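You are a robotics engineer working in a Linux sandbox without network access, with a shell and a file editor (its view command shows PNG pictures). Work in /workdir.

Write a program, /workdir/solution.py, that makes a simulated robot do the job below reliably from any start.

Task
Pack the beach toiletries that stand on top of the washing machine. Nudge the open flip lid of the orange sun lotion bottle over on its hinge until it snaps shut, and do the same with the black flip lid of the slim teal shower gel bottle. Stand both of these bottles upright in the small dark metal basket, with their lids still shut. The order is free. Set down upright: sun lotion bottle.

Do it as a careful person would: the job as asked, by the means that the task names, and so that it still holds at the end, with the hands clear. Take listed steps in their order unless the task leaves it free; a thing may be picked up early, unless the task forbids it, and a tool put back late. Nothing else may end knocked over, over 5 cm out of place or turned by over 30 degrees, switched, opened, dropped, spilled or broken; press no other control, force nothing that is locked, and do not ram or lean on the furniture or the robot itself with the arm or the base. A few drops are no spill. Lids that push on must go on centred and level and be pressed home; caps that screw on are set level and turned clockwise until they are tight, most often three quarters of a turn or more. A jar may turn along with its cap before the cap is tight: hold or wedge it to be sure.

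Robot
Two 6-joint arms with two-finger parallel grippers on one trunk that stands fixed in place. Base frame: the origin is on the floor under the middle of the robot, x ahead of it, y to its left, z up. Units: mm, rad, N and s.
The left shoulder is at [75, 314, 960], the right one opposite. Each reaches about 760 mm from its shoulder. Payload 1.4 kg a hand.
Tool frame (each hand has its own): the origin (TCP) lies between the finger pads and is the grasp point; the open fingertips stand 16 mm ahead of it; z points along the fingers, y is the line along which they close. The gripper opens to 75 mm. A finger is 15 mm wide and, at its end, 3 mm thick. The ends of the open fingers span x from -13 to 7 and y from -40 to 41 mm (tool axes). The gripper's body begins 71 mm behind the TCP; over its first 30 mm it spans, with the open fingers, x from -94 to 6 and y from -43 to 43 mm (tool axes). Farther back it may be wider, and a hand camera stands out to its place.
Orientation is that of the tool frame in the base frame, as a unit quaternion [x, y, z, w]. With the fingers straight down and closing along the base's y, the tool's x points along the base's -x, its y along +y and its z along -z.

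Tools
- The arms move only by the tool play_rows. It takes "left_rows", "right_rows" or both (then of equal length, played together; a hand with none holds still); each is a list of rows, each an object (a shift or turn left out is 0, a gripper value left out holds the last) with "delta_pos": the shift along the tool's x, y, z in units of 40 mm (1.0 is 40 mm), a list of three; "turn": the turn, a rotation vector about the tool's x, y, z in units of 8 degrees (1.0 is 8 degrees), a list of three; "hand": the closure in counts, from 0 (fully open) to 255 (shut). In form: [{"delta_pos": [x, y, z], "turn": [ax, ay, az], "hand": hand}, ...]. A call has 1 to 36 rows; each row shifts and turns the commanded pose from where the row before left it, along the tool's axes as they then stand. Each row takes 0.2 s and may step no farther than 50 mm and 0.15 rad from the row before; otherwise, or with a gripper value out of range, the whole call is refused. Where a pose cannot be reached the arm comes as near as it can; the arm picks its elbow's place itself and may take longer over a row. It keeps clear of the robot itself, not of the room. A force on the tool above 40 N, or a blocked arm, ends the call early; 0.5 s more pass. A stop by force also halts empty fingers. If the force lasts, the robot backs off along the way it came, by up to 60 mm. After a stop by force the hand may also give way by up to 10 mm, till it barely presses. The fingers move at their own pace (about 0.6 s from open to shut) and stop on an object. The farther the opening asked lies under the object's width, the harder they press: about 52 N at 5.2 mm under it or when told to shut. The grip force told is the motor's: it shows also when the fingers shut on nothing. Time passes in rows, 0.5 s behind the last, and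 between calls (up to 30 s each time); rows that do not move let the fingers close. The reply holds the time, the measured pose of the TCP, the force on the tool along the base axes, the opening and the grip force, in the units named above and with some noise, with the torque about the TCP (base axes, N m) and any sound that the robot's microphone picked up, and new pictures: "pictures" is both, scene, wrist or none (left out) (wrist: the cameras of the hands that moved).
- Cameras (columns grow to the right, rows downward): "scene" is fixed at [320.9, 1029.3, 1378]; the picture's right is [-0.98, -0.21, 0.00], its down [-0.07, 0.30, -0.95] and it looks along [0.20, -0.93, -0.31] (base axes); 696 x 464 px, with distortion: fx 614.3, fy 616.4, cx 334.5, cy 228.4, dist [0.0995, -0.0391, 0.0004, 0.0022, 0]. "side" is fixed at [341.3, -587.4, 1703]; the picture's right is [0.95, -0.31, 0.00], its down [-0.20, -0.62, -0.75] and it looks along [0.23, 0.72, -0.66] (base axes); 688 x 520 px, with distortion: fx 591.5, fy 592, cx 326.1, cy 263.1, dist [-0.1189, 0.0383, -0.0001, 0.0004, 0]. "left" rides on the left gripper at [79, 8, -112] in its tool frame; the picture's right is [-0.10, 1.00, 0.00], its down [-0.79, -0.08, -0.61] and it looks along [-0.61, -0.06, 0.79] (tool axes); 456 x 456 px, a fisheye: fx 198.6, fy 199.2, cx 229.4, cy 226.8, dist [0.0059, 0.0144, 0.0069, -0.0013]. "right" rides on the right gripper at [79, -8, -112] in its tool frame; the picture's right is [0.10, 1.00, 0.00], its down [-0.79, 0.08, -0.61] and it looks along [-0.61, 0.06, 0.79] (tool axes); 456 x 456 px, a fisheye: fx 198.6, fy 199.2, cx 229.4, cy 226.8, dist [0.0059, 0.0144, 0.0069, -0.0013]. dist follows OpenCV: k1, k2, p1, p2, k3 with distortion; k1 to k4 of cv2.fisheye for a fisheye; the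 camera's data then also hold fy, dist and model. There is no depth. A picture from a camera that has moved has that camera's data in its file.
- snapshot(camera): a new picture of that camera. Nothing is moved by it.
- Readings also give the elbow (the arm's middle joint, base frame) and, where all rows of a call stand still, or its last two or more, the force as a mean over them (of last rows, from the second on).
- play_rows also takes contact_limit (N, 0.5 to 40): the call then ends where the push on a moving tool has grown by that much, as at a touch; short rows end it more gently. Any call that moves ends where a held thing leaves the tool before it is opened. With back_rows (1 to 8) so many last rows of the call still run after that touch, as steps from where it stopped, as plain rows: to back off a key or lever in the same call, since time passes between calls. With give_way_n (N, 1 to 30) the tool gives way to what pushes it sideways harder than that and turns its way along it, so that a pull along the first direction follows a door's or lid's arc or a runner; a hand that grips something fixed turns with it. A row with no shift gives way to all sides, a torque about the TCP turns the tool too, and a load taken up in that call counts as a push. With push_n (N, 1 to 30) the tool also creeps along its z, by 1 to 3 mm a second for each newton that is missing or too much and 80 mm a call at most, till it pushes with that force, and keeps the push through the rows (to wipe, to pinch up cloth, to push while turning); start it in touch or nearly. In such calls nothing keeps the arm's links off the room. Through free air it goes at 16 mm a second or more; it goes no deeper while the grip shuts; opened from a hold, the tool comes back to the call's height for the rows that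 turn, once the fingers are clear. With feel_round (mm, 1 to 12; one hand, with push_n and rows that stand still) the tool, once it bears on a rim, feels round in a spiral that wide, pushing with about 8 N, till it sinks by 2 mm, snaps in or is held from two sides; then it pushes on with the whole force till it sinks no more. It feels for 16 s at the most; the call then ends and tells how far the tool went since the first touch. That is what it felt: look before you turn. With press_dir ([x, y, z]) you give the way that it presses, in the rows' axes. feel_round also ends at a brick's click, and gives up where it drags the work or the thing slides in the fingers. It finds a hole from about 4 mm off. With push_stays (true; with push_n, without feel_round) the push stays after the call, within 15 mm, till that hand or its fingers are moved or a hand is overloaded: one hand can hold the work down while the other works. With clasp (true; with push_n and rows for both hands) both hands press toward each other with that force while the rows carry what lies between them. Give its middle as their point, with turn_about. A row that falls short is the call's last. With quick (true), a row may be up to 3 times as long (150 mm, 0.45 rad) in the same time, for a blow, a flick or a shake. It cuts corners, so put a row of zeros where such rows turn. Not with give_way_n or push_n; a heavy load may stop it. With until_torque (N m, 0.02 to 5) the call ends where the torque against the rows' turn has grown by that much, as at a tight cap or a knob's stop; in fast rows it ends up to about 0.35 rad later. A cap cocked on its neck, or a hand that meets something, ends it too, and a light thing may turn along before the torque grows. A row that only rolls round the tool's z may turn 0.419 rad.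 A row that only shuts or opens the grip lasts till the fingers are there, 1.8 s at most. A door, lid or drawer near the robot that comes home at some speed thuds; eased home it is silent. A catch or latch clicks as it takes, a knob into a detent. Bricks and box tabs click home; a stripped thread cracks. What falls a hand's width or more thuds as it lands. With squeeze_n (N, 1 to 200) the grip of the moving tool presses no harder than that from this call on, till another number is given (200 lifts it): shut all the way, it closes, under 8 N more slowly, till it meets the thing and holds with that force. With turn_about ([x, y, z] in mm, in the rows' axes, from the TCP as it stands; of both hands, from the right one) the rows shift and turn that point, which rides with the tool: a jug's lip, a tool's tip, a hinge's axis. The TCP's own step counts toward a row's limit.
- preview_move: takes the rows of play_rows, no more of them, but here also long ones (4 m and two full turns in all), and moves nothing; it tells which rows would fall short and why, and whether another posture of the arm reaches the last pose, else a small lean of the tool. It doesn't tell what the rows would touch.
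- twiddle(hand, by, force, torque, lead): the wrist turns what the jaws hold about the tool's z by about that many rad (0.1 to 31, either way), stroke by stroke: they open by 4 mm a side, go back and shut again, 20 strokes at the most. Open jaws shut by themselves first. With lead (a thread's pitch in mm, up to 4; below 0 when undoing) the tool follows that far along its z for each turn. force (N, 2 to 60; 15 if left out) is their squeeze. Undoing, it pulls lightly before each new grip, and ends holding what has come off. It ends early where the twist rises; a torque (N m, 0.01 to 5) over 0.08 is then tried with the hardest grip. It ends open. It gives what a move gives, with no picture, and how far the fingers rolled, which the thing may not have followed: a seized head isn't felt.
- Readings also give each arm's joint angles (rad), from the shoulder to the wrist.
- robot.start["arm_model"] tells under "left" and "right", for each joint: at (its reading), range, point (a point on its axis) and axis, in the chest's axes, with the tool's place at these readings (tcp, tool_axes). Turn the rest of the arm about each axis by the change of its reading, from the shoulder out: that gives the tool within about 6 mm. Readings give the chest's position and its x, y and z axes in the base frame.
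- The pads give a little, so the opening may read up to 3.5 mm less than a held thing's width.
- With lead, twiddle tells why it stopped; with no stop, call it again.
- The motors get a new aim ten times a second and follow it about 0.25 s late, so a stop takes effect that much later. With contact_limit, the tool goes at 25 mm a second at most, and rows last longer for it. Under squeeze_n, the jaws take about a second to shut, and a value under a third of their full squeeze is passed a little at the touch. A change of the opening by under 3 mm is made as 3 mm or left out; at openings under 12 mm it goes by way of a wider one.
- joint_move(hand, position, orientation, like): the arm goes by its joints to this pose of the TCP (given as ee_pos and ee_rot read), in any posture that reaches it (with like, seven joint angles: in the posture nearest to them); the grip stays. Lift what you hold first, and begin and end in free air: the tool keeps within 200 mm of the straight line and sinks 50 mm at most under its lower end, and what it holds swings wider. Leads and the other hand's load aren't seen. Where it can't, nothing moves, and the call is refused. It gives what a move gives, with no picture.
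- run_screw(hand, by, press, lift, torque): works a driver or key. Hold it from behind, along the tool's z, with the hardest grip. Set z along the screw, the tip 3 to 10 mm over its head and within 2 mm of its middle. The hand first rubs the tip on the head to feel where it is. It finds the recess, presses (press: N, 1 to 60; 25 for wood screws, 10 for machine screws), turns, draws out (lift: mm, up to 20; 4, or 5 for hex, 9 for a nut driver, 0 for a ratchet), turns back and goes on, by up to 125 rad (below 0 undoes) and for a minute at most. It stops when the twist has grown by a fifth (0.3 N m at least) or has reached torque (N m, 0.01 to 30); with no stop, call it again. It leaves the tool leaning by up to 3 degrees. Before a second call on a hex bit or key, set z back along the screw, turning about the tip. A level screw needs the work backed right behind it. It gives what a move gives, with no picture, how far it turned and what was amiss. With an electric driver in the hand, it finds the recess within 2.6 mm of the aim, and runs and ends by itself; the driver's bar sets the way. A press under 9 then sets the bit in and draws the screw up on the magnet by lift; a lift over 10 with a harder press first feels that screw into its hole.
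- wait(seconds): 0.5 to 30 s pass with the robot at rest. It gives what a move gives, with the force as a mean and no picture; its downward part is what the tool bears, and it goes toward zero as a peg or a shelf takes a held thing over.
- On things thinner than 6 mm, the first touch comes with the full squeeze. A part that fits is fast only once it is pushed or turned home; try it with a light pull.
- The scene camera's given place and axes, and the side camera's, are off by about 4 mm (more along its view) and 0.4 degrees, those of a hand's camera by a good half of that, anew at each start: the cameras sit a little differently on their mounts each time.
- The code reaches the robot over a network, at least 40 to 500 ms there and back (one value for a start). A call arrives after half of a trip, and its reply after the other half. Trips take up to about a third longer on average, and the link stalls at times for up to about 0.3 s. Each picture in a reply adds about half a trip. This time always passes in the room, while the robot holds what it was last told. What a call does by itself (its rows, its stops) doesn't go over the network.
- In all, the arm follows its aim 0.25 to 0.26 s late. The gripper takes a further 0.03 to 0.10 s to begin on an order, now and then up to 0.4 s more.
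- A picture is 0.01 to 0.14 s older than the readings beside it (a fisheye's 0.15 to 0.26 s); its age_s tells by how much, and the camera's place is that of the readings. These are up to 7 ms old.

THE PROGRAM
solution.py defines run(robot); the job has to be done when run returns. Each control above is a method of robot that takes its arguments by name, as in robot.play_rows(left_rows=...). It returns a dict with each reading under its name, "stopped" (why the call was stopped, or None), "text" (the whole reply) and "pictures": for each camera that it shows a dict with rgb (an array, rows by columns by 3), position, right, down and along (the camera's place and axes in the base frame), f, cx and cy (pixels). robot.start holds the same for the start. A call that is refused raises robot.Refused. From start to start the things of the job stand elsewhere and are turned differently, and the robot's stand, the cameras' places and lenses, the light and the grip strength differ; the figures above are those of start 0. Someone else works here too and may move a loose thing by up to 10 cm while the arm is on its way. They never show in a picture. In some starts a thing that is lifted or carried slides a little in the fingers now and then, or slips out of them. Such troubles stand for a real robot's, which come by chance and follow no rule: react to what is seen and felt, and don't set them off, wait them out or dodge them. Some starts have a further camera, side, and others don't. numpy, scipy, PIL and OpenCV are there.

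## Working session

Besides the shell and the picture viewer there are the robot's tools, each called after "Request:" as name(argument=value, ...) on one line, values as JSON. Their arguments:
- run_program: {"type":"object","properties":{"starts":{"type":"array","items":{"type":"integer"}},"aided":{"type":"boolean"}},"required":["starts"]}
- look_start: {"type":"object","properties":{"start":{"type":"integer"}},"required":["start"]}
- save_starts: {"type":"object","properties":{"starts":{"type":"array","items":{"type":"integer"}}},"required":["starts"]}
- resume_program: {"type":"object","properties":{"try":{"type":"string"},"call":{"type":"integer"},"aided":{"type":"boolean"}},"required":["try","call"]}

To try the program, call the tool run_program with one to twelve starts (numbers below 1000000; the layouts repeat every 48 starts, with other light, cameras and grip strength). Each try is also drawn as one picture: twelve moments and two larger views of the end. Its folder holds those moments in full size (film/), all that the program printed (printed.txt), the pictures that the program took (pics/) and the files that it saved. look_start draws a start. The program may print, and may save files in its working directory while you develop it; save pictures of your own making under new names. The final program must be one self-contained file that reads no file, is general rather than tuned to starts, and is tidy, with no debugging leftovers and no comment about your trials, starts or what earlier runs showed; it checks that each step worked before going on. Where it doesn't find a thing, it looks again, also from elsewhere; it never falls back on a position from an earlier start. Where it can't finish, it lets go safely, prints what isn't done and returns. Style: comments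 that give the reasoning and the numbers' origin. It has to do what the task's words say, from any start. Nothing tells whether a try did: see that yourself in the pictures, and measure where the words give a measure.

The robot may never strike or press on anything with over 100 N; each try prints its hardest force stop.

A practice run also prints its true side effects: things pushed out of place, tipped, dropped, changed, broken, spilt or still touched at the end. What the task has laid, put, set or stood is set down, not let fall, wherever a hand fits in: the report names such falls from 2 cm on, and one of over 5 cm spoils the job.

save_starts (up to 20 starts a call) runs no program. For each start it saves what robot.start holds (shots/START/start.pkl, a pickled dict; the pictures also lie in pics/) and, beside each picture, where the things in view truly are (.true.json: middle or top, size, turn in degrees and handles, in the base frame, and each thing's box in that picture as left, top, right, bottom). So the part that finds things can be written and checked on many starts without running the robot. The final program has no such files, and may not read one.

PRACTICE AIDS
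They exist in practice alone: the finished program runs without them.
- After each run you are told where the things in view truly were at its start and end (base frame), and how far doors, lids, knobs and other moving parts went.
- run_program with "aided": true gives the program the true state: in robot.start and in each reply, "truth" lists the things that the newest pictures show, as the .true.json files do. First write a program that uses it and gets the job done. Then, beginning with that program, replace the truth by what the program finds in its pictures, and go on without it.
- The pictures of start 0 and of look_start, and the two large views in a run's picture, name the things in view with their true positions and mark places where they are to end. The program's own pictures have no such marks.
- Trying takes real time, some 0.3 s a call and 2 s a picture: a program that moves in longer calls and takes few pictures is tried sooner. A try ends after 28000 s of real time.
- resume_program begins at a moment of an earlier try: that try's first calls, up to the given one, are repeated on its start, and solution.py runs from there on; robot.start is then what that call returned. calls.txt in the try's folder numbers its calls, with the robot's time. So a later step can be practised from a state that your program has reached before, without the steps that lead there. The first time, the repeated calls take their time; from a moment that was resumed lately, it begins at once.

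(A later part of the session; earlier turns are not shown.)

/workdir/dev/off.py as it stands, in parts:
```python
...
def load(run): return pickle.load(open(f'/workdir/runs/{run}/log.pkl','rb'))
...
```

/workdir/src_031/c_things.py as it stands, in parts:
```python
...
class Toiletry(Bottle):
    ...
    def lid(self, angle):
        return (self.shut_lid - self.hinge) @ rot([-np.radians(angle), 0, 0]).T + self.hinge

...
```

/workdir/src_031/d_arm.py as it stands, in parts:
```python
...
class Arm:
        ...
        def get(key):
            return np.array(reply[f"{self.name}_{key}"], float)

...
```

Request:
run_program(starts=[118,119,126,128,129,130], aided=true)

```text
start 118: the program ran to its end; ended at 412 s after 326 calls; force stops 0; side effects: none; picture: runs/034_start118/film.png
truly, at the start (base frame, mm): orange sun lotion bottle flip lid middle [671.0, 240.0, 1016.0], turned to 80.0 degrees (shut 0.0, open 150.0); teal shower gel bottle flip lid middle [678.0, -194.0, 1036.0], turned to 80.0 degrees (shut 0.0, open 150.0); sun lotion bottle middle [680.0, 251.0, 926.0], turned 139.0 degrees; top basket top [604.0, 94.0, 854.0], turned 88.0 degrees; shower gel bottle middle [682.0, -208.0, 936.0], turned 15.0 degrees; washing machine start button middle [494.0, -225.0, 760.0], slid to -0.0 (shut 0.0, open 2.0); tumble dryer water tank middle [548.0, -412.0, 768.0], slid to 0.0 (shut 0.0, open 200.0); washing machine soap drawer middle [577.0, 216.0, 770.0], slid to 0.0 (shut 0.0, open 200.0); washing machine power button middle [494.0, -120.0, 760.0], slid to -0.0 (shut 0.0, open 2.0); wire basket middle [604.0, 94.0, 902.0], turned 88.0 degrees; washing machine program dial middle [486.0, 35.0, 776.0], turned to 0.0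 degrees (shut 0.0, open 315.0); tumble dryer program dial middle [466.0, -595.0, 776.0], turned to 0.0 degrees (shut 0.0, open 315.0); laundry liquid bottle middle [780.0, 200.0, 950.0], turned -90.0 degrees; laundry liquid bottle cap middle [780.0, 200.0, 1043.0], turned -90.0 degrees; t-shirt middle [767.0, -554.0, 880.0], its own corners [[713.0, -399.0, 858.0], [829.0, -392.0, 855.0], [685.0, -499.0, 856.0], [851.0, -496.0, 861.0]], 26% lying open
truly, at the end (base frame, mm): orange sun lotion bottle flip lid middle [568.0, 124.0, 1010.0], turned to -0.0 degrees (shut 0.0, open 150.0); teal shower gel bottle flip lid middle [576.0, 60.0, 1030.0], turned to -0.0 degrees (shut 0.0, open 150.0); sun lotion bottle middle [568.0, 124.0, 930.0], turned 148.0 degrees; top basket top [604.0, 94.0, 854.0], turned 88.0 degrees; shower gel bottle middle [576.0, 60.0, 940.0], turned 16.0 degrees; wire basket middle [604.0, 94.0, 902.0], turned 88.0 degrees; laundry liquid bottle cap middle [780.0, 200.0, 1043.0], turned -90.0 degrees; washing machine start button middle [494.0, -225.0, 760.0], slid to -0.0 (shut 0.0, open 2.0); washing machine soap drawer middle [577.0, 216.0, 770.0], slid to 0.0 (shut 0.0, open 200.0); washing machine power button middle [494.0, -120.0, 760.0], slid to -0.0 (shut 0.0, open 2.0); washing machine program dial middle [486.0, 35.0, 776.0], turned to 0.0 degrees (shut 0.0, open 315.0); laundry liquid bottle middle [780.0, 200.0, 950.0], turned -90.0 degrees; tumble dryer water tank middle [548.0, -412.0, 768.0], slid to 0.0 (shut 0.0, open 200.0); fabric conditioner bottle cap middle [780.0, 60.0, 1043.0], turned -90.0 degrees
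truly, parts that move: orange sun lotion bottle flip lid turns from 0 (shut) to 150 (open) degrees: 80 at the start, -0 to 80 on the way, -0 at the end; teal shower gel bottle flip lid turns from 0 (shut) to 150 (open) degrees: 80 at the start, -0 to 80 on the way, -0 at the end; washing machine start button slides from 0 (shut) to 2 (open) mm: -0 at the start, -0 to -0 on the way, -0 at the end; tumble dryer water tank slides from 0 (shut) to 200 (open) mm: 0 at the start, 0 to 0 on the way, 0 at the end; washing machine soap drawer slides from 0 (shut) to 200 (open) mm: 0 at the start, 0 to 0 on the way, 0 at the end; washing machine power button slides from 0 (shut) to 2 (open) mm: -0 at the start, -0 to -0 on the way, -0 at the end; washing machine program dial turns from 0 (shut) to 315 (open) degrees: 0 at the start, 0 to 0 on the way, 0 at the end; tumble dryer program dial turns from 0 (shut) to 315 (open) degrees: 0 at the start, 0 to 0 on the way, 0 at the end
Done: both bottles stand shut in the basket.

start 119: the program ran to its end; ended at 412 s after 367 calls; force stops 0; side effects: none; picture: runs/034_start119/film.png
truly, at the start (base frame, mm): orange sun lotion bottle flip lid middle [709.0, 217.0, 1016.0], turned to 80.0 degrees (shut 0.0, open 150.0); teal shower gel bottle flip lid middle [654.0, -222.0, 1036.0], turned to 80.0 degrees (shut 0.0, open 150.0); sun lotion bottle middle [695.0, 214.0, 926.0], turned -79.0 degrees; top basket top [593.0, 11.0, 854.0], turned 151.0 degrees; shower gel bottle middle [640.0, -221.0, 936.0], turned -96.0 degrees; washing machine start button middle [494.0, -225.0, 760.0], slid to -0.0 (shut 0.0, open 2.0); tumble dryer water tank middle [548.0, -412.0, 768.0], slid to 0.0 (shut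 0.0, open 200.0); washing machine soap drawer middle [577.0, 216.0, 770.0], slid to 0.0 (shut 0.0, open 200.0); washing machine power button middle [494.0, -120.0, 760.0], slid to -0.0 (shut 0.0, open 2.0); washing machine program dial middle [486.0, 35.0, 776.0], turned to 0.0 degrees (shut 0.0, open 315.0); tumble dryer program dial middle [466.0, -595.0, 776.0], turned to 0.0 degrees (shut 0.0, open 315.0); wire basket middle [593.0, 11.0, 902.0], turned 151.0 degrees; laundry liquid bottle middle [780.0, 200.0, 950.0], turned -90.0 degrees; laundry liquid bottle cap middle [780.0, 200.0, 1043.0], turned -90.0 degrees; t-shirt middle [767.0, -554.0, 880.0], its own corners [[713.0, -399.0, 858.0], [829.0, -392.0, 855.0], [685.0, -499.0, 856.0], [851.0, -496.0, 861.0]], 26% lying open
truly, at the end (base frame, mm): orange sun lotion bottle flip lid middle [605.0, 73.0, 1010.0], turned to -0.0 degrees (shut 0.0, open 150.0); teal shower gel bottle flip lid middle [598.0, -33.0, 1030.0], turned to -0.0 degrees (shut 0.0, open 150.0); sun lotion bottle middle [605.0, 73.0, 930.0], turned -34.0 degrees; top basket top [593.0, 11.0, 854.0], turned 151.0 degrees; shower gel bottle middle [598.0, -32.0, 940.0], turned 17.0 degrees; washing machine start button middle [494.0, -225.0, 760.0], slid to -0.0 (shut 0.0, open 2.0); laundry liquid bottle cap middle [780.0, 200.0, 1043.0], turned -90.0 degrees; washing machine soap drawer middle [577.0, 216.0, 770.0], slid to 0.0 (shut 0.0, open 200.0); washing machine power button middle [494.0, -120.0, 760.0], slid to -0.0 (shut 0.0, open 2.0); wire basket middle [593.0, 11.0, 902.0], turned 151.0 degrees; tumble dryer water tank middle [548.0, -412.0, 768.0], slid to 0.0 (shut 0.0, open 200.0); washing machine program dial middle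 [486.0, 35.0, 776.0], turned to 0.0 degrees (shut 0.0, open 315.0); laundry liquid bottle middle [780.0, 200.0, 950.0], turned -90.0 degrees; fabric conditioner bottle cap middle [780.0, 60.0, 1043.0], turned -90.0 degrees
truly, parts that move: orange sun lotion bottle flip lid turns from 0 (shut) to 150 (open) degrees: 80 at the start, -0 to 80 on the way, -0 at the end; teal shower gel bottle flip lid turns from 0 (shut) to 150 (open) degrees: 80 at the start, -0 to 80 on the way, -0 at the end; washing machine start button slides from 0 (shut) to 2 (open) mm: -0 at the start, -0 to -0 on the way, -0 at the end; tumble dryer water tank slides from 0 (shut) to 200 (open) mm: 0 at the start, 0 to 0 on the way, 0 at the end; washing machine soap drawer slides from 0 (shut) to 200 (open) mm: 0 at the start, 0 to 0 on the way, 0 at the end; washing machine power button slides from 0 (shut) to 2 (open) mm: -0 at the start, -0 to -0 on the way, -0 at the end; washing machine program dial turns from 0 (shut) to 315 (open) degrees: 0 at the start, 0 to 0 on the way, 0 at the end; tumble dryer program dial turns from 0 (shut) to 315 (open) degrees: 0 at the start, 0 to 0 on the way, 0 at the end
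Setback: the right arm was stopped in row 2 (right hand): the held thing left the tool.
Done: both bottles stand shut in the basket.

start 126: the program ran to its end; ended at 324 s after 306 calls; force stops 0; side effects: none; picture: runs/034_start126/film.png
truly, at the start (base frame, mm): orange sun lotion bottle flip lid middle [574.0, 243.0, 1016.0], turned to 80.0 degrees (shut 0.0, open 150.0); teal shower gel bottle flip lid middle [683.0, -223.0, 1036.0], turned to 80.0 degrees (shut 0.0, open 150.0); sun lotion bottle middle [560.0, 241.0, 926.0], turned -84.0 degrees; top basket top [599.0, -61.0, 854.0], turned -15.0 degrees; shower gel bottle middle [680.0, -237.0, 936.0], turned -13.0 degrees; washing machine start button middle [494.0, -275.0, 760.0], slid to -0.0 (shut 0.0, open 2.0); washing machine power button middle [494.0, -170.0, 760.0], slid to -0.0 (shut 0.0, open 2.0); tumble dryer water tank middle [548.0, -462.0, 768.0], slid to 0.0 (shut 0.0, open 200.0); washing machine soap drawer middle [577.0, 166.0, 770.0], slid to 0.0 (shut 0.0, open 200.0); wire basket middle [599.0, -61.0, 902.0], turned -15.0 degrees; washing machine program dial middle [486.0, -15.0, 776.0], turned to 0.0 degrees (shut 0.0, open 315.0); tumble dryer program dial middle [466.0, -645.0, 776.0], turned to 0.0 degrees (shut 0.0, open 315.0); laundry liquid bottle middle [780.0, 150.0, 950.0], turned -90.0 degrees; laundry liquid bottle cap middle [780.0, 150.0, 1043.0], turned -90.0 degrees
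truly, at the end (base frame, mm): orange sun lotion bottle flip lid middle [607.0, -30.0, 1010.0], turned to -0.0 degrees (shut 0.0, open 150.0); teal shower gel bottle flip lid middle [625.0, -129.0, 1030.0], turned to -0.0 degrees (shut 0.0, open 150.0); sun lotion bottle middle [607.0, -30.0, 930.0], turned -50.0 degrees; top basket top [599.0, -61.0, 854.0], turned -15.0 degrees; shower gel bottle middle [625.0, -129.0, 940.0], turned -14.0 degrees; washing machine start button middle [494.0, -275.0, 760.0], slid to -0.0 (shut 0.0, open 2.0); wire basket middle [600.0, -61.0, 902.0], turned -15.0 degrees; washing machine power button middle [494.0, -170.0, 760.0], slid to -0.0 (shut 0.0, open 2.0); laundry liquid bottle cap middle [780.0, 150.0, 1043.0], turned -90.0 degrees; washing machine soap drawer middle [577.0, 166.0, 770.0], slid to 0.0 (shut 0.0, open 200.0); laundry liquid bottle middle [780.0, 150.0, 950.0], turned -90.0 degrees; washing machine program dial middle [486.0, -15.0, 776.0], turned to 0.0 degrees (shut 0.0, open 315.0); tumble dryer water tank middle [548.0, -462.0, 768.0], slid to 0.0 (shut 0.0, open 200.0)
truly, parts that move: orange sun lotion bottle flip lid turns from 0 (shut) to 150 (open) degrees: 80 at the start, -0 to 80 on the way, -0 at the end; teal shower gel bottle flip lid turns from 0 (shut) to 150 (open) degrees: 80 at the start, -0 to 80 on the way, -0 at the end; washing machine start button slides from 0 (shut) to 2 (open) mm: -0 at the start, -0 to -0 on the way, -0 at the end; washing machine power button slides from 0 (shut) to 2 (open) mm: -0 at the start, -0 to -0 on the way, -0 at the end; tumble dryer water tank slides from 0 (shut) to 200 (open) mm: 0 at the start, 0 to 0 on the way, 0 at the end; washing machine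 soap drawer slides from 0 (shut) to 200 (open) mm: 0 at the start, 0 to 0 on the way, 0 at the end; washing machine program dial turns from 0 (shut) to 315 (open) degrees: 0 at the start, 0 to 0 on the way, 0 at the end; tumble dryer program dial turns from 0 (shut) to 315 (open) degrees: 0 at the start, 0 to 0 on the way, 0 at the end
Done: both bottles stand shut in the basket.

start 128: the program ran to its end; ended at 280 s after 262 calls; force stops 0; side effects: sun lotion bottle tipped; picture: runs/034_start128/film.png
truly, at the start (base frame, mm): orange sun lotion bottle flip lid middle [661.0, 211.0, 1016.0], turned to 80.0 degrees (shut 0.0, open 150.0); teal shower gel bottle flip lid middle [652.0, -154.0, 1036.0], turned to 80.0 degrees (shut 0.0, open 150.0); sun lotion bottle middle [647.0, 214.0, 926.0], turned -102.0 degrees; top basket top [685.0, -21.0, 854.0], turned -90.0 degrees; shower gel bottle middle [653.0, -140.0, 936.0], turned 175.0 degrees; washing machine start button middle [544.0, -275.0, 760.0], slid to -0.0 (shut 0.0, open 2.0); washing machine power button middle [544.0, -170.0, 760.0], slid to -0.0 (shut 0.0, open 2.0); tumble dryer water tank middle [598.0, -462.0, 768.0], slid to 0.0 (shut 0.0, open 200.0); washing machine soap drawer middle [627.0, 166.0, 770.0], slid to 0.0 (shut 0.0, open 200.0); washing machine program dial middle [536.0, -15.0, 776.0], turned to 0.0 degrees (shut 0.0, open 315.0); tumble dryer program dial middle [516.0, -645.0, 776.0], turned to 0.0 degrees (shut 0.0, open 315.0); wire basket middle [685.0, -22.0, 902.0], turned -90.0 degrees
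truly, at the end (base frame, mm): orange sun lotion bottle flip lid middle [779.0, 152.0, 863.0], turned to 8.1 degrees (shut 0.0, open 150.0); teal shower gel bottle flip lid middle [706.0, -45.0, 1030.0], turned to -0.0 degrees (shut 0.0, open 150.0); sun lotion bottle middle [706.0, 188.0, 867.0], turned -117.0 degrees; top basket top [685.0, -21.0, 854.0], turned -90.0 degrees; shower gel bottle middle [706.0, -45.0, 940.0], turned -127.0 degrees; washing machine start button middle [544.0, -275.0, 760.0], slid to -0.0 (shut 0.0, open 2.0); washing machine power button middle [544.0, -170.0, 760.0], slid to -0.0 (shut 0.0, open 2.0); washing machine soap drawer middle [627.0, 166.0, 770.0], slid to 0.0 (shut 0.0, open 200.0)
truly, parts that move: orange sun lotion bottle flip lid turns from 0 (shut) to 150 (open) degrees: 80 at the start, 7.4 to 80 on the way, 8.1 at the end; teal shower gel bottle flip lid turns from 0 (shut) to 150 (open) degrees: 80 at the start, -0 to 80 on the way, -0 at the end; washing machine start button slides from 0 (shut) to 2 (open) mm: -0 at the start, -0 to -0 on the way, -0 at the end; washing machine power button slides from 0 (shut) to 2 (open) mm: -0 at the start, -0 to -0 on the way, -0 at the end; tumble dryer water tank slides from 0 (shut) to 200 (open) mm: 0 at the start, 0 to 0 on the way, 0 at the end; washing machine soap drawer slides from 0 (shut) to 200 (open) mm: 0 at the start, 0 to 0 on the way, 0 at the end; washing machine program dial turns from 0 (shut) to 315 (open) degrees: 0 at the start, 0 to 0 on the way, 0 at the end; tumble dryer program dial turns from 0 (shut) to 315 (open) degrees: 0 at the start, 0 to 0 on the way, 0 at the end
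Setback: the lid of the sun lotion bottle did not click.
Not done: the lid of the sun lotion bottle is not known to be shut; the sun lotion bottle does not stand in the basket.

start 129: the program ran to its end; ended at 437 s after 374 calls; force stops 0; side effects: none; picture: runs/034_start129/film.png
truly, at the start (base frame, mm): orange sun lotion bottle flip lid middle [533.0, 180.0, 1016.0], turned to 80.0 degrees (shut 0.0, open 150.0); teal shower gel bottle flip lid middle [569.0, -113.0, 1036.0], turned to 80.0 degrees (shut 0.0, open 150.0); sun lotion bottle middle [542.0, 192.0, 926.0], turned 143.0 degrees; top basket top [614.0, 54.0, 854.0], turned -92.0 degrees; shower gel bottle middle [583.0, -117.0, 936.0], turned 75.0 degrees; washing machine start button middle [494.0, -225.0, 760.0], slid to -0.0 (shut 0.0, open 2.0); tumble dryer water tank middle [548.0, -412.0, 768.0], slid to 0.0 (shut 0.0, open 200.0); washing machine soap drawer middle [577.0, 216.0, 770.0], slid to 0.0 (shut 0.0, open 200.0); washing machine power button middle [494.0, -120.0, 760.0], slid to -0.0 (shut 0.0, open 2.0); washing machine program dial middle [486.0, 35.0, 776.0], turned to 0.0 degrees (shut 0.0, open 315.0); tumble dryer program dial middle [466.0, -595.0, 776.0], turned to 0.0 degrees (shut 0.0, open 315.0); wire basket middle [614.0, 54.0, 902.0], turned -92.0 degrees; laundry liquid bottle middle [780.0, 200.0, 950.0], turned -90.0 degrees; laundry liquid bottle cap middle [780.0, 200.0, 1043.0], turned -90.0 degrees; t-shirt middle [767.0, -554.0, 880.0], its own corners [[713.0, -399.0, 858.0], [829.0, -392.0, 855.0], [685.0, -499.0, 856.0], [851.0, -496.0, 861.0]], 26% lying open
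truly, at the end (base frame, mm): orange sun lotion bottle flip lid middle [653.0, 84.0, 1010.0], turned to -0.0 degrees (shut 0.0, open 150.0); teal shower gel bottle flip lid middle [628.0, 28.0, 1030.0], turned to -0.0 degrees (shut 0.0, open 150.0); sun lotion bottle middle [653.0, 84.0, 930.0], turned 153.0 degrees; top basket top [614.0, 54.0, 854.0], turned -92.0 degrees; shower gel bottle middle [627.0, 29.0, 940.0], turned 52.0 degrees; washing machine start button middle [494.0, -225.0, 760.0], slid to -0.0 (shut 0.0, open 2.0); laundry liquid bottle cap middle [780.0, 200.0, 1043.0], turned -90.0 degrees; wire basket middle [614.0, 54.0, 902.0], turned -92.0 degrees; washing machine soap drawer middle [577.0, 216.0, 770.0], slid to 0.0 (shut 0.0, open 200.0); washing machine power button middle [494.0, -120.0, 760.0], slid to -0.0 (shut 0.0, open 2.0); tumble dryer water tank middle [548.0, -412.0, 768.0], slid to 0.0 (shut 0.0, open 200.0); washing machine program dial middle [486.0, 35.0, 776.0], turned to 0.0 degrees (shut 0.0, open 315.0); laundry liquid bottle middle [780.0, 200.0, 950.0], turned -90.0 degrees; fabric conditioner bottle cap middle [780.0, 60.0, 1043.0], turned -90.0 degrees
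truly, parts that move: orange sun lotion bottle flip lid turns from 0 (shut) to 150 (open) degrees: 80 at the start, -0 to 80 on the way, -0 at the end; teal shower gel bottle flip lid turns from 0 (shut) to 150 (open) degrees: 80 at the start, -0 to 80 on the way, -0 at the end; washing machine start button slides from 0 (shut) to 2 (open) mm: -0 at the start, -0 to -0 on the way, -0 at the end; tumble dryer water tank slides from 0 (shut) to 200 (open) mm: 0 at the start, 0 to 0 on the way, 0 at the end; washing machine soap drawer slides from 0 (shut) to 200 (open) mm: 0 at the start, 0 to 0 on the way, 0 at the end; washing machine power button slides from 0 (shut) to 2 (open) mm: -0 at the start, -0 to -0 on the way, -0 at the end; washing machine program dial turns from 0 (shut) to 315 (open) degrees: 0 at the start, 0 to 0 on the way, 0 at the end; tumble dryer program dial turns from 0 (shut) to 315 (open) degrees: 0 at the start, 0 to 0 on the way, 0 at the end
Setback: the right arm was stopped in row 2 (right hand): the held thing left the tool.
Done: both bottles stand shut in the basket.

start 130: the program ran to its end; ended at 513 s after 486 calls; force stops 0; side effects: none; picture: runs/034_start130/film.png
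truly, at the start (base frame, mm): orange sun lotion bottle flip lid middle [737.0, 231.0, 1016.0], turned to 80.0 degrees (shut 0.0, open 150.0); teal shower gel bottle flip lid middle [604.0, -275.0, 1036.0], turned to 80.0 degrees (shut 0.0, open 150.0); sun lotion bottle middle [738.0, 246.0, 926.0], turned 177.0 degrees; top basket top [611.0, -83.0, 854.0], turned 84.0 degrees; shower gel bottle middle [591.0, -282.0, 936.0], turned -61.0 degrees; washing machine start button middle [494.0, -275.0, 760.0], slid to -0.0 (shut 0.0, open 2.0); washing machine power button middle [494.0, -170.0, 760.0], slid to -0.0 (shut 0.0, open 2.0); tumble dryer water tank middle [548.0, -462.0, 768.0], slid to 0.0 (shut 0.0, open 200.0); washing machine soap drawer middle [577.0, 166.0, 770.0], slid to 0.0 (shut 0.0, open 200.0); wire basket middle [611.0, -83.0, 902.0], turned 84.0 degrees; washing machine program dial middle [486.0, -15.0, 776.0], turned to 0.0 degrees (shut 0.0, open 315.0); tumble dryer program dial middle [466.0, -645.0, 776.0], turned to 0.0 degrees (shut 0.0, open 315.0); laundry liquid bottle middle [780.0, 150.0, 950.0], turned -90.0 degrees; laundry liquid bottle cap middle [780.0, 150.0, 1043.0], turned -90.0 degrees
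truly, at the end (base frame, mm): orange sun lotion bottle flip lid middle [580.0, -53.0, 1010.0], turned to -0.0 degrees (shut 0.0, open 150.0); teal shower gel bottle flip lid middle [582.0, -119.0, 1030.0], turned to -0.0 degrees (shut 0.0, open 150.0); sun lotion bottle middle [580.0, -53.0, 930.0], turned 144.0 degrees; top basket top [611.0, -83.0, 854.0], turned 84.0 degrees; shower gel bottle middle [582.0, -119.0, 940.0], turned 7.0 degrees; washing machine start button middle [494.0, -275.0, 760.0], slid to -0.0 (shut 0.0, open 2.0); wire basket middle [611.0, -83.0, 902.0], turned 84.0 degrees; washing machine power button middle [494.0, -170.0, 760.0], slid to -0.0 (shut 0.0, open 2.0); laundry liquid bottle cap middle [780.0, 150.0, 1043.0], turned -90.0 degrees; washing machine soap drawer middle [577.0, 166.0, 770.0], slid to 0.0 (shut 0.0, open 200.0); washing machine program dial middle [486.0, -15.0, 776.0], turned to 0.0 degrees (shut 0.0, open 315.0); tumble dryer water tank middle [548.0, -462.0, 768.0], slid to 0.0 (shut 0.0, open 200.0); laundry liquid bottle middle [780.0, 150.0, 950.0], turned -90.0 degrees
truly, parts that move: orange sun lotion bottle flip lid turns from 0 (shut) to 150 (open) degrees: 80 at the start, -0 to 80 on the way, -0 at the end; teal shower gel bottle flip lid turns from 0 (shut) to 150 (open) degrees: 80 at the start, -0 to 80 on the way, -0 at the end; washing machine start button slides from 0 (shut) to 2 (open) mm: -0 at the start, -0 to -0 on the way, -0 at the end; washing machine power button slides from 0 (shut) to 2 (open) mm: -0 at the start, -0 to -0 on the way, -0 at the end; tumble dryer water tank slides from 0 (shut) to 200 (open) mm: 0 at the start, 0 to 0 on the way, 0 at the end; washing machine soap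 drawer slides from 0 (shut) to 200 (open) mm: 0 at the start, 0 to 0 on the way, 0 at the end; washing machine program dial turns from 0 (shut) to 315 (open) degrees: 0 at the start, 0 to 0 on the way, 0 at the end; tumble dryer program dial turns from 0 (shut) to 315 (open) degrees: 0 at the start, 0 to 0 on the way, 0 at the end
Setback: the lid of the sun lotion bottle did not click.
Done: both bottles stand shut in the basket.
```

```bash
cd /workdir/dev; head -32 ../runs/034_start128/detail.txt | grep -v "erect\|travel" | cut -c1-190; cat > t30.py <<'E'
import pickle,numpy as np,sys
from scipy.spatial.transform import Rotation as R
L=pickle.load(open(f'/workdir/runs/{sys.argv[1]}/log.pkl','rb')); s=sys.argv[4]
name={'left':'sun lotion bottle','right':'shower gel bottle'}[s]
for i in range(int(sys.argv[2]),int(sys.argv[3])):
    n,k,r=L[i]
    if r.get('time') is None: continue
    T={t['name']:t for t in r.get('truth',[]) or []}; t=T.get(name); lid=[v for q,v in T.items() if 'flip lid' in q and name in q]
    M=R.from_quat(r[s+'_ee_rot']).as_matrix()
    print(i,len(k.get(s+'_rows',[])),r[s+'_ee_pos'],'hd %.0f pitch %.1f roll %.1f'%(np.degrees(np.arctan2(M[1,2],M[0,2])),-np.degrees(np.arcsin(M[2,2])),np.degrees(np.arcsin(M[2,1]))),'F',r[s+'_contact_force'],t and (t['centre'],t['tilt']),lid and (lid[0]['now'],lid[0].get('centre')),r.get('heard',''))
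E
python3 t30.py 034_start128 14 44 left
```

```text
10 basket bas [685.0, -20.0, 850.0] sh [0.85, 0.68, 0.59, 0.48] err [0.0, 1.0] yaw -0
10 survey sun [648.0, 217.0, 849.0] sh [0.75, 0.73, 0.8, 0.69] err [1.0, 3.0, -1.0] yaw -3 lean 0.1 true tilt 0 foot 850.0 lid 80.0 lidm [[0.23, 0.45, 0.43, 0.62], [0.13, 0.2, 0.13, 0.09]]
10 survey sho [652.0, -142.0, 849.0] sh [0.51, 0.63, 0.47, 0.54] err [-2.0, -3.0, -1.0] yaw 0 lean 0.3 true tilt 0 foot 850.0 lid 80.0 lidm [[0.62, 0.77, 0.51, 0.48], [0.08, 0.12, 0.05, 0.1]
10 press plan 0.91 117.85 -60.0 -28.0
14 observe sun [646.0, 216.0, 856.0] sh [0.93] err [-1.0, 1.0, 6.0] yaw 1 lean 0.2 true tilt 0 foot 850.0 lid 80.0 dbg0
18 observe sun [642.0, 213.0, 857.0] sh [1.05] err [-5.0, -1.0, 7.0] yaw -1 lean 0.0 true tilt 0 foot 850.0 lid 80.0 dbg1
31 press 2 [0.0, 0.0, 0.0, 0.0, 0.0, 0.0] [-0.01, -0.01, 0.01, -0.01, -0.0, 0.0]
32 press 2 [0.2, -0.7, 1.2, 0.16, -1.81, -0.18] [-0.0, 0.0, 0.01, 0.01, -0.0, 0.0]
33 press 2 [0.5, -0.9, 2.1, 0.31, -1.57, -0.01] [-0.0, 0.01, 0.02, 0.04, -0.0, -0.0]
34 press 1 [0.5, -0.6, 2.7, 0.16, -1.81, -0.18] [-0.0, 0.03, 0.03, 0.06, -0.0, 0.0]
35 press 6 [0.4, -0.6, 3.3, 0.71, -1.49, -0.39] [-0.0, 0.03, 0.03, 0.08, -0.0, -0.0]
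37 press 11 [0.4, -0.6, 3.2, -0.39, 0.95, -0.23] [-0.0, 0.03, 0.03, 0.08, -0.0, -0.0]
39 press 16 [1.1, 0.1, 3.4, 0.63, -1.1, 0.0] [-0.0, 0.04, 0.02, 0.09, 0.0, -0.01]
41 press 21 [0.3, -0.1, 3.4, -0.09, 0.39, 0.4] [-0.0, 0.03, 0.03, 0.08, 0.0, -0.0]
43 press 26 [0.9, -0.4, 3.5, 0.7, -2.52, 0.22] [-0.0, 0.04, 0.03, 0.07, 0.0, -0.01]
45 **  {'stopped in row 5 (left hand)': 'the arm was blocked (hand on something outside); the commanded pose is now the measured one'} stopped in row 5 (left hand): the arm was blocked (hand
45 press 32 [3.5, 0.6, 2.9, 0.44, 0.69, 1.43] [-0.0, 0.04, 0.01, 0.1, 0.01, -0.01]
47 **  {'stopped in row 4 (left hand)': 'the arm was blocked (hand on something outside); the commanded pose is now the measured one'} stopped in row 4 (left hand): the arm was blocked (hand
47 press 40 [11.3, 1.4, 1.2, 0.43, -0.77, 4.94] [-0.0, 0.07, -0.03, 0.11, 0.03, -0.02]
52 setback plan the lid of the sun lotion bottle did not click
59 basket bas [686.0, -19.0, 849.0] sh [0.83, 0.67, 0.66, 0.47] err [1.0, 2.0] yaw -0
59 survey sun [664.0, 201.0, 850.0] sh [0.14, 0.15, 0.05, 0.11] err [-42.0, 13.0, 59.0] yaw 72 lean 0.0 true tilt 92 foot 844.0 lid 8.1 lidm [[0.1, 0.3, 0.13, 0.04], [0.5, 0.16, 0.07, 0.04]]
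59 survey sho [651.0, -143.0, 848.0] sh [0.58, 0.57, 0.53, 0.54] err [-2.0, -3.0, -2.0] yaw -0 lean 0.2 true tilt 0 foot 850.0 lid 80.0 lidm [[0.56, 0.75, 0.56, 0.43], [0.21, 0.2, 0.11, 0.11
15 11 [675.3, 189.0, 1071.5] hd -67 pitch 5.0 roll -3.7 F [-1.5, 0.0, -0.1] ([647.0, 214.0, 926.0], 0) (80.0, [661.0, 211.0, 1016.0]) 
16 1 [675.0, 186.0, 1068.0] hd -67 pitch 5.0 roll -4.4 F [-10.7, -1.6, -2.5] ([647.0, 214.0, 926.0], 0) (80.0, [661.0, 211.0, 1016.0]) 
17 0 [675.0, 185.9, 1068.1] hd -67 pitch 5.0 roll -4.4 F [-9.4, -0.6, -1.8] ([647.0, 214.0, 926.0], 0) (80.0, [661.0, 211.0, 1016.0]) 
19 3 [673.3, 183.7, 1048.4] hd -68 pitch 5.7 roll -5.7 F [5.1, 1.0, 0.7] ([647.0, 214.0, 926.0], 0) (80.0, [661.0, 211.0, 1016.0]) 
20 1 [671.3, 182.8, 1044.7] hd -68 pitch 6.1 roll -5.6 F [8.3, 0.9, 1.2] ([647.0, 214.0, 926.0], 0) (80.0, [661.0, 211.0, 1016.0]) 
21 1 [671.3, 182.1, 1046.8] hd -68 pitch 6.0 roll -4.9 F [-1.2, -0.6, -2.9] ([647.0, 214.0, 926.0], 0) (80.0, [661.0, 211.0, 1016.0]) 
22 1 [670.9, 181.7, 1049.3] hd -68 pitch 5.9 roll -4.9 F [0.2, -0.4, -2.3] ([647.0, 214.0, 926.0], 0) (80.0, [661.0, 211.0, 1016.0]) 
23 1 [670.8, 181.7, 1055.4] hd -68 pitch 5.4 roll -3.8 F [0.5, 0.5, -1.7] ([647.0, 214.0, 926.0], 0) (80.0, [661.0, 211.0, 1016.0]) 
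24 1 [671.0, 181.9, 1055.7] hd -68 pitch 5.5 roll -3.9 F [6.2, 0.8, 0.2] ([647.0, 214.0, 926.0], 0) (80.0, [661.0, 211.0, 1016.0]) 
25 2 [665.6, 181.5, 1048.8] hd -68 pitch 5.4 roll -3.6 F [-4.2, -0.3, -1.4] ([647.0, 214.0, 926.0], 0) (80.0, [661.0, 211.0, 1016.0]) 
26 2 [663.5, 183.3, 1047.4] hd -68 pitch 4.0 roll -1.5 F [14.0, 1.0, 1.8] ([647.0, 214.0, 926.0], 0) (80.0, [661.0, 211.0, 1016.0]) 
27 2 [658.0, 184.3, 1044.3] hd -68 pitch 3.4 roll -0.7 F [1.1, -0.7, 0.2] ([647.0, 214.0, 926.0], 0) (73.6, [660.0, 211.0, 1016.0]) 
28 2 [652.9, 185.1, 1039.8] hd -68 pitch 2.8 roll 0.3 F [7.9, 0.1, 0.8] ([649.0, 214.0, 926.0], 2) (44.0, [658.0, 212.0, 1014.0]) 
29 2 [649.8, 188.4, 1028.3] hd -68 pitch 2.2 roll 0.3 F [7.5, 0.6, 0.3] ([644.0, 214.0, 926.0], 2) (9.7, [641.0, 215.0, 1008.0]) 
30 2 [644.1, 188.2, 1030.3] hd -68 pitch 1.5 roll 1.8 F [3.9, 0.1, -0.4] ([647.0, 214.0, 926.0], 0) (9.7, [648.0, 214.0, 1008.0]) 
31 2 [641.1, 189.1, 1027.7] hd -68 pitch 0.3 roll 3.1 F [-3.4, -0.8, -0.1] ([647.0, 214.0, 926.0], 0) (8.3, [648.0, 214.0, 1008.0]) 
32 2 [640.9, 189.8, 1026.5] hd -68 pitch 0.4 roll 2.7 F [5.7, 0.0, 1.6] ([647.0, 214.0, 926.0], 0) (8.0, [647.0, 214.0, 1008.0]) 
33 2 [640.6, 190.0, 1025.6] hd -68 pitch 0.3 roll 2.7 F [5.0, -0.4, 2.9] ([647.0, 214.0, 926.0], 0) (7.7, [647.0, 214.0, 1008.0]) 
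34 2 [640.6, 189.7, 1025.0] hd -68 pitch 0.4 roll 2.7 F [5.1, 0.3, 5.3] ([647.0, 214.0, 926.0], 0) (7.6, [647.0, 214.0, 1008.0]) 
35 1 [640.7, 189.7, 1024.4] hd -67 pitch 0.2 roll 2.7 F [0.9, -0.8, 5.7] ([647.0, 214.0, 926.0], 0) (7.6, [647.0, 214.0, 1008.0]) 
36 1 [640.6, 189.7, 1024.4] hd -67 pitch 0.2 roll 2.7 F [1.6, 0.6, 6.4] ([647.0, 214.0, 926.0], 0) (7.5, [647.0, 214.0, 1008.0]) 
37 8 [640.7, 189.7, 1024.5] hd -67 pitch 0.3 roll 3.4 F [2.2, -1.6, 4.9] ([647.0, 214.0, 926.0], 0) (7.5, [647.0, 214.0, 1008.0]) 
38 1 [640.7, 189.3, 1024.4] hd -68 pitch 0.2 roll 3.4 F [-0.4, 0.0, 3.8] ([647.0, 214.0, 926.0], 0) (7.5, [647.0, 214.0, 1008.0]) 
39 8 [640.0, 189.0, 1024.3] hd -68 pitch 0.2 roll 2.8 F [-2.0, 0.2, 5.6] ([647.0, 214.0, 926.0], 0) (7.5, [647.0, 214.0, 1008.0]) 
40 1 [640.4, 189.2, 1024.2] hd -68 pitch 0.3 roll 3.1 F [-4.2, -0.3, 5.4] ([647.0, 214.0, 926.0], 0) (7.5, [647.0, 214.0, 1008.0]) 
41 8 [640.8, 189.2, 1024.3] hd -68 pitch 0.2 roll 3.3 F [-2.4, -1.0, 5.4] ([647.0, 214.0, 926.0], 0) (7.5, [647.0, 214.0, 1008.0]) 
42 1 [640.7, 189.6, 1024.2] hd -68 pitch 0.3 roll 3.0 F [-3.2, -0.3, 4.7] ([647.0, 214.0, 926.0], 0) (7.5, [647.0, 214.0, 1008.0]) 
43 8 [640.2, 189.5, 1024.2] hd -68 pitch 0.3 roll 2.4 F [-0.7, 0.0, 6.2] ([647.0, 214.0, 926.0], 0) (7.7, [647.0, 214.0, 1008.0]) 
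```

```bash
cd /workdir/dev; grep -B18 "did not click" ../runs/034_start130/detail.txt | grep -v "erect\|travel" | cut -c1-170
```

```text
10 press plan 0.99 195.35 -20.0 -28.0
14 observe sun [739.0, 246.0, 850.0] sh [0.82] err [1.0, -0.0, -1.0] yaw 0 lean 0.0 true tilt 0 foot 850.0 lid 80.0 dbg0
18 observe sun [739.0, 244.0, 851.0] sh [0.96] err [1.0, -2.0, 1.0] yaw 1 lean 0.1 true tilt 0 foot 850.0 lid 80.0 dbg1
31 press 2 [0.0, 0.0, 0.0, 0.0, 0.0, 0.0] [-0.0, 0.02, 0.01, -0.0, -0.01, 0.01]
32 press 2 [0.2, 0.1, 1.3, 1.15, 1.19, 0.88] [-0.0, 0.04, 0.01, 0.05, -0.01, 0.01]
33 press 2 [0.2, 0.1, 1.2, 1.08, 0.92, 0.82] [-0.0, 0.04, 0.01, 0.06, -0.01, 0.01]
34 press 1 [0.2, 0.2, 1.3, 1.02, 0.64, 0.88] [-0.0, 0.04, 0.01, 0.06, -0.0, 0.0]
35 press 6 [0.2, 0.3, 1.3, 0.62, 0.15, 0.61] [-0.0, 0.04, 0.01, 0.06, -0.0, 0.0]
37 press 11 [-0.2, -0.2, 1.3, 0.43, -0.68, 0.55] [-0.0, 0.03, 0.02, 0.05, 0.0, 0.0]
39 press 16 [-0.3, 1.0, 1.1, 0.57, 2.48, 1.17] [-0.0, 0.03, 0.01, 0.08, 0.0, 0.0]
41 press 21 [1.2, -3.5, 1.0, -1.19, 6.35, -0.86] [0.0, 0.04, -0.03, 0.13, 0.0, 0.01]
43 **  {'stopped in row 5 (left hand)': 'the arm was blocked (hand on something outside); the commanded pose is now the measured one'} stopped in row 5 (left hand): the a
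43 press 26 [-1.4, -1.6, 0.9, -0.97, 3.41, 0.08] [0.0, 0.03, -0.0, 0.11, 0.0, 0.01]
45 **  {'stopped in row 4 (left hand)': 'the arm was blocked (hand on something outside); the commanded pose is now the measured one'} stopped in row 4 (left hand): the a
45 press 32 [11.1, -4.1, 1.5, 0.41, -0.67, -2.34] [0.01, 0.09, -0.11, 0.15, -0.01, 0.0]
47 **  {'stopped in row 4 (left hand)': 'the arm was blocked (hand on something outside); the commanded pose is now the measured one'} stopped in row 4 (left hand): the a
47 press 40 [12.7, -2.2, 5.6, 6.11, -15.29, -2.6] [0.01, 0.11, -0.11, 0.07, -0.01, -0.03]
50 setback plan the lid of the sun lotion bottle did not click
```

```bash
cd /workdir; ls; ls src dev; cat mk.sh; wc -l src/*
```

```text
__pycache__
dev
fin_tail.py
final_031.py
mk.sh
mkfinal.py
pics
runs
shots
solution.py
src
src_024
src_025
src_028
src_029
src_030
src_031
src_old
start0
dev:
b2.py
b3.npy
b3.py
b4.py
b5.py
b5_0.npy
b5_1.npy
b6.py
b6_0.pkl
b6_1.pkl
b6s.py
b7.py
b7_0.pkl
b7_1.pkl
common.py
d1.out
d2.out
dump_holds.py
e1.py
e2.py
e3.py
e4.py
e5.py
e6.py
e7.py
emul.py
h2
holds
holds.py
lay.py
lib0.py
m1.png
m2.png
m_g.png
m_o.png
mont.py
obs
obs.py
off.py
rec.py
run1.py
sh.sh
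shapefit.py
slips.py
sum.py
summ.py
sv.pkl
t1.py
t10.py
t11.py
t12.py
t13.py
t14.py
t15.py
t16.py
t17.py
t18.py
t19.py
t2.py
t20.out
t20.py
t21.py
t22.py
t23.py
t24.py
t25.py
t26.py
t27.py
t28.py
t29.py
t3.py
t30.py
t4.py
t5.py
t6.py
t7.py
t8.py
t9.py
vis.py
z1.py
z2.py
z3.py
z4.py
z5.py
z6.py
z7.py

src:
a_base.py
b_vision.py
c_things.py
d_arm.py
e_task.py
f_transfer.py
#!/bin/sh
cd /workdir; cat src/[a-z]*.py dev/rec.py dev/run1.py > solution.py; python3 -m py_compile solution.py
  140 src/a_base.py
  207 src/b_vision.py
  277 src/c_things.py
  148 src/d_arm.py
  374 src/e_task.py
  269 src/f_transfer.py
 1415 total
```

```bash
cd /workdir/dev; python3 t30.py 034_start128 30 56 left
```

```text
30 2 [644.1, 188.2, 1030.3] hd -68 pitch 1.5 roll 1.8 F [3.9, 0.1, -0.4] ([647.0, 214.0, 926.0], 0) (9.7, [648.0, 214.0, 1008.0]) 
31 2 [641.1, 189.1, 1027.7] hd -68 pitch 0.3 roll 3.1 F [-3.4, -0.8, -0.1] ([647.0, 214.0, 926.0], 0) (8.3, [648.0, 214.0, 1008.0]) 
32 2 [640.9, 189.8, 1026.5] hd -68 pitch 0.4 roll 2.7 F [5.7, 0.0, 1.6] ([647.0, 214.0, 926.0], 0) (8.0, [647.0, 214.0, 1008.0]) 
33 2 [640.6, 190.0, 1025.6] hd -68 pitch 0.3 roll 2.7 F [5.0, -0.4, 2.9] ([647.0, 214.0, 926.0], 0) (7.7, [647.0, 214.0, 1008.0]) 
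34 2 [640.6, 189.7, 1025.0] hd -68 pitch 0.4 roll 2.7 F [5.1, 0.3, 5.3] ([647.0, 214.0, 926.0], 0) (7.6, [647.0, 214.0, 1008.0]) 
35 1 [640.7, 189.7, 1024.4] hd -67 pitch 0.2 roll 2.7 F [0.9, -0.8, 5.7] ([647.0, 214.0, 926.0], 0) (7.6, [647.0, 214.0, 1008.0]) 
36 1 [640.6, 189.7, 1024.4] hd -67 pitch 0.2 roll 2.7 F [1.6, 0.6, 6.4] ([647.0, 214.0, 926.0], 0) (7.5, [647.0, 214.0, 1008.0]) 
37 8 [640.7, 189.7, 1024.5] hd -67 pitch 0.3 roll 3.4 F [2.2, -1.6, 4.9] ([647.0, 214.0, 926.0], 0) (7.5, [647.0, 214.0, 1008.0]) 
38 1 [640.7, 189.3, 1024.4] hd -68 pitch 0.2 roll 3.4 F [-0.4, 0.0, 3.8] ([647.0, 214.0, 926.0], 0) (7.5, [647.0, 214.0, 1008.0]) 
39 8 [640.0, 189.0, 1024.3] hd -68 pitch 0.2 roll 2.8 F [-2.0, 0.2, 5.6] ([647.0, 214.0, 926.0], 0) (7.5, [647.0, 214.0, 1008.0]) 
40 1 [640.4, 189.2, 1024.2] hd -68 pitch 0.3 roll 3.1 F [-4.2, -0.3, 5.4] ([647.0, 214.0, 926.0], 0) (7.5, [647.0, 214.0, 1008.0]) 
41 8 [640.8, 189.2, 1024.3] hd -68 pitch 0.2 roll 3.3 F [-2.4, -1.0, 5.4] ([647.0, 214.0, 926.0], 0) (7.5, [647.0, 214.0, 1008.0]) 
42 1 [640.7, 189.6, 1024.2] hd -68 pitch 0.3 roll 3.0 F [-3.2, -0.3, 4.7] ([647.0, 214.0, 926.0], 0) (7.5, [647.0, 214.0, 1008.0]) 
43 8 [640.2, 189.5, 1024.2] hd -68 pitch 0.3 roll 2.4 F [-0.7, 0.0, 6.2] ([647.0, 214.0, 926.0], 0) (7.7, [647.0, 214.0, 1008.0]) 
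44 1 [640.3, 189.4, 1023.7] hd -68 pitch 0.6 roll 2.6 F [-8.6, -1.4, 4.1] ([647.0, 214.0, 926.0], 0) (7.6, [647.0, 214.0, 1008.0]) 
45 8 [637.6, 188.5, 1024.8] hd -68 pitch 0.1 roll 3.3 F [-10.7, -1.2, 3.2] ([647.0, 214.0, 926.0], 0) (7.8, [648.0, 214.0, 1008.0]) 
46 5 [638.6, 189.3, 1022.6] hd -68 pitch 1.1 roll 0.9 F [-3.1, 0.4, 7.8] ([647.0, 214.0, 926.0], 0) (7.4, [647.0, 214.0, 1008.0]) 
47 8 [629.8, 187.7, 1026.5] hd -69 pitch 0.2 roll 2.9 F [-7.0, -0.9, 2.8] ([652.0, 212.0, 927.0], 4) (8.1, [657.0, 210.0, 1008.0]) 
48 5 [632.9, 190.9, 964.9] hd -67 pitch 4.7 roll -9.9 F [-6.3, -0.4, 0.0] ([655.0, 213.0, 927.0], 6) (8.1, [664.0, 212.0, 1008.0]) 
49 8 [634.5, 190.8, 949.7] hd -67 pitch 5.2 roll -11.3 F [0.8, -0.1, -1.2] ([715.0, 198.0, 875.0], 83) (9.2, [793.0, 173.0, 884.0]) 
50 5 [639.9, 192.1, 994.5] hd -67 pitch 2.6 roll -4.2 F [-2.0, 0.3, -2.1] ([706.0, 188.0, 867.0], 92) (8.1, [779.0, 152.0, 863.0]) 
51 7 [635.7, 213.6, 1043.0] hd -67 pitch 2.3 roll -4.0 F [-7.3, -2.4, -3.0] ([706.0, 188.0, 867.0], 92) (8.1, [779.0, 152.0, 863.0]) 
52 14 [568.8, 288.3, 1039.2] hd -46 pitch 23.2 roll -4.7 F [6.8, 2.2, 0.9] ([706.0, 188.0, 867.0], 92) (8.1, [779.0, 152.0, 863.0]) 
53 8 [413.9, 260.4, 1130.5] hd -21 pitch 40.3 roll -2.2 F [-1.2, 1.0, -4.3] ([706.0, 188.0, 867.0], 92) (8.1, [779.0, 152.0, 863.0]) 
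54 0 [413.8, 259.6, 1130.6] hd -21 pitch 40.3 roll -2.2 F [-0.7, 1.4, -2.0] ([706.0, 188.0, 867.0], 92) (8.1, [779.0, 152.0, 863.0]) 
```

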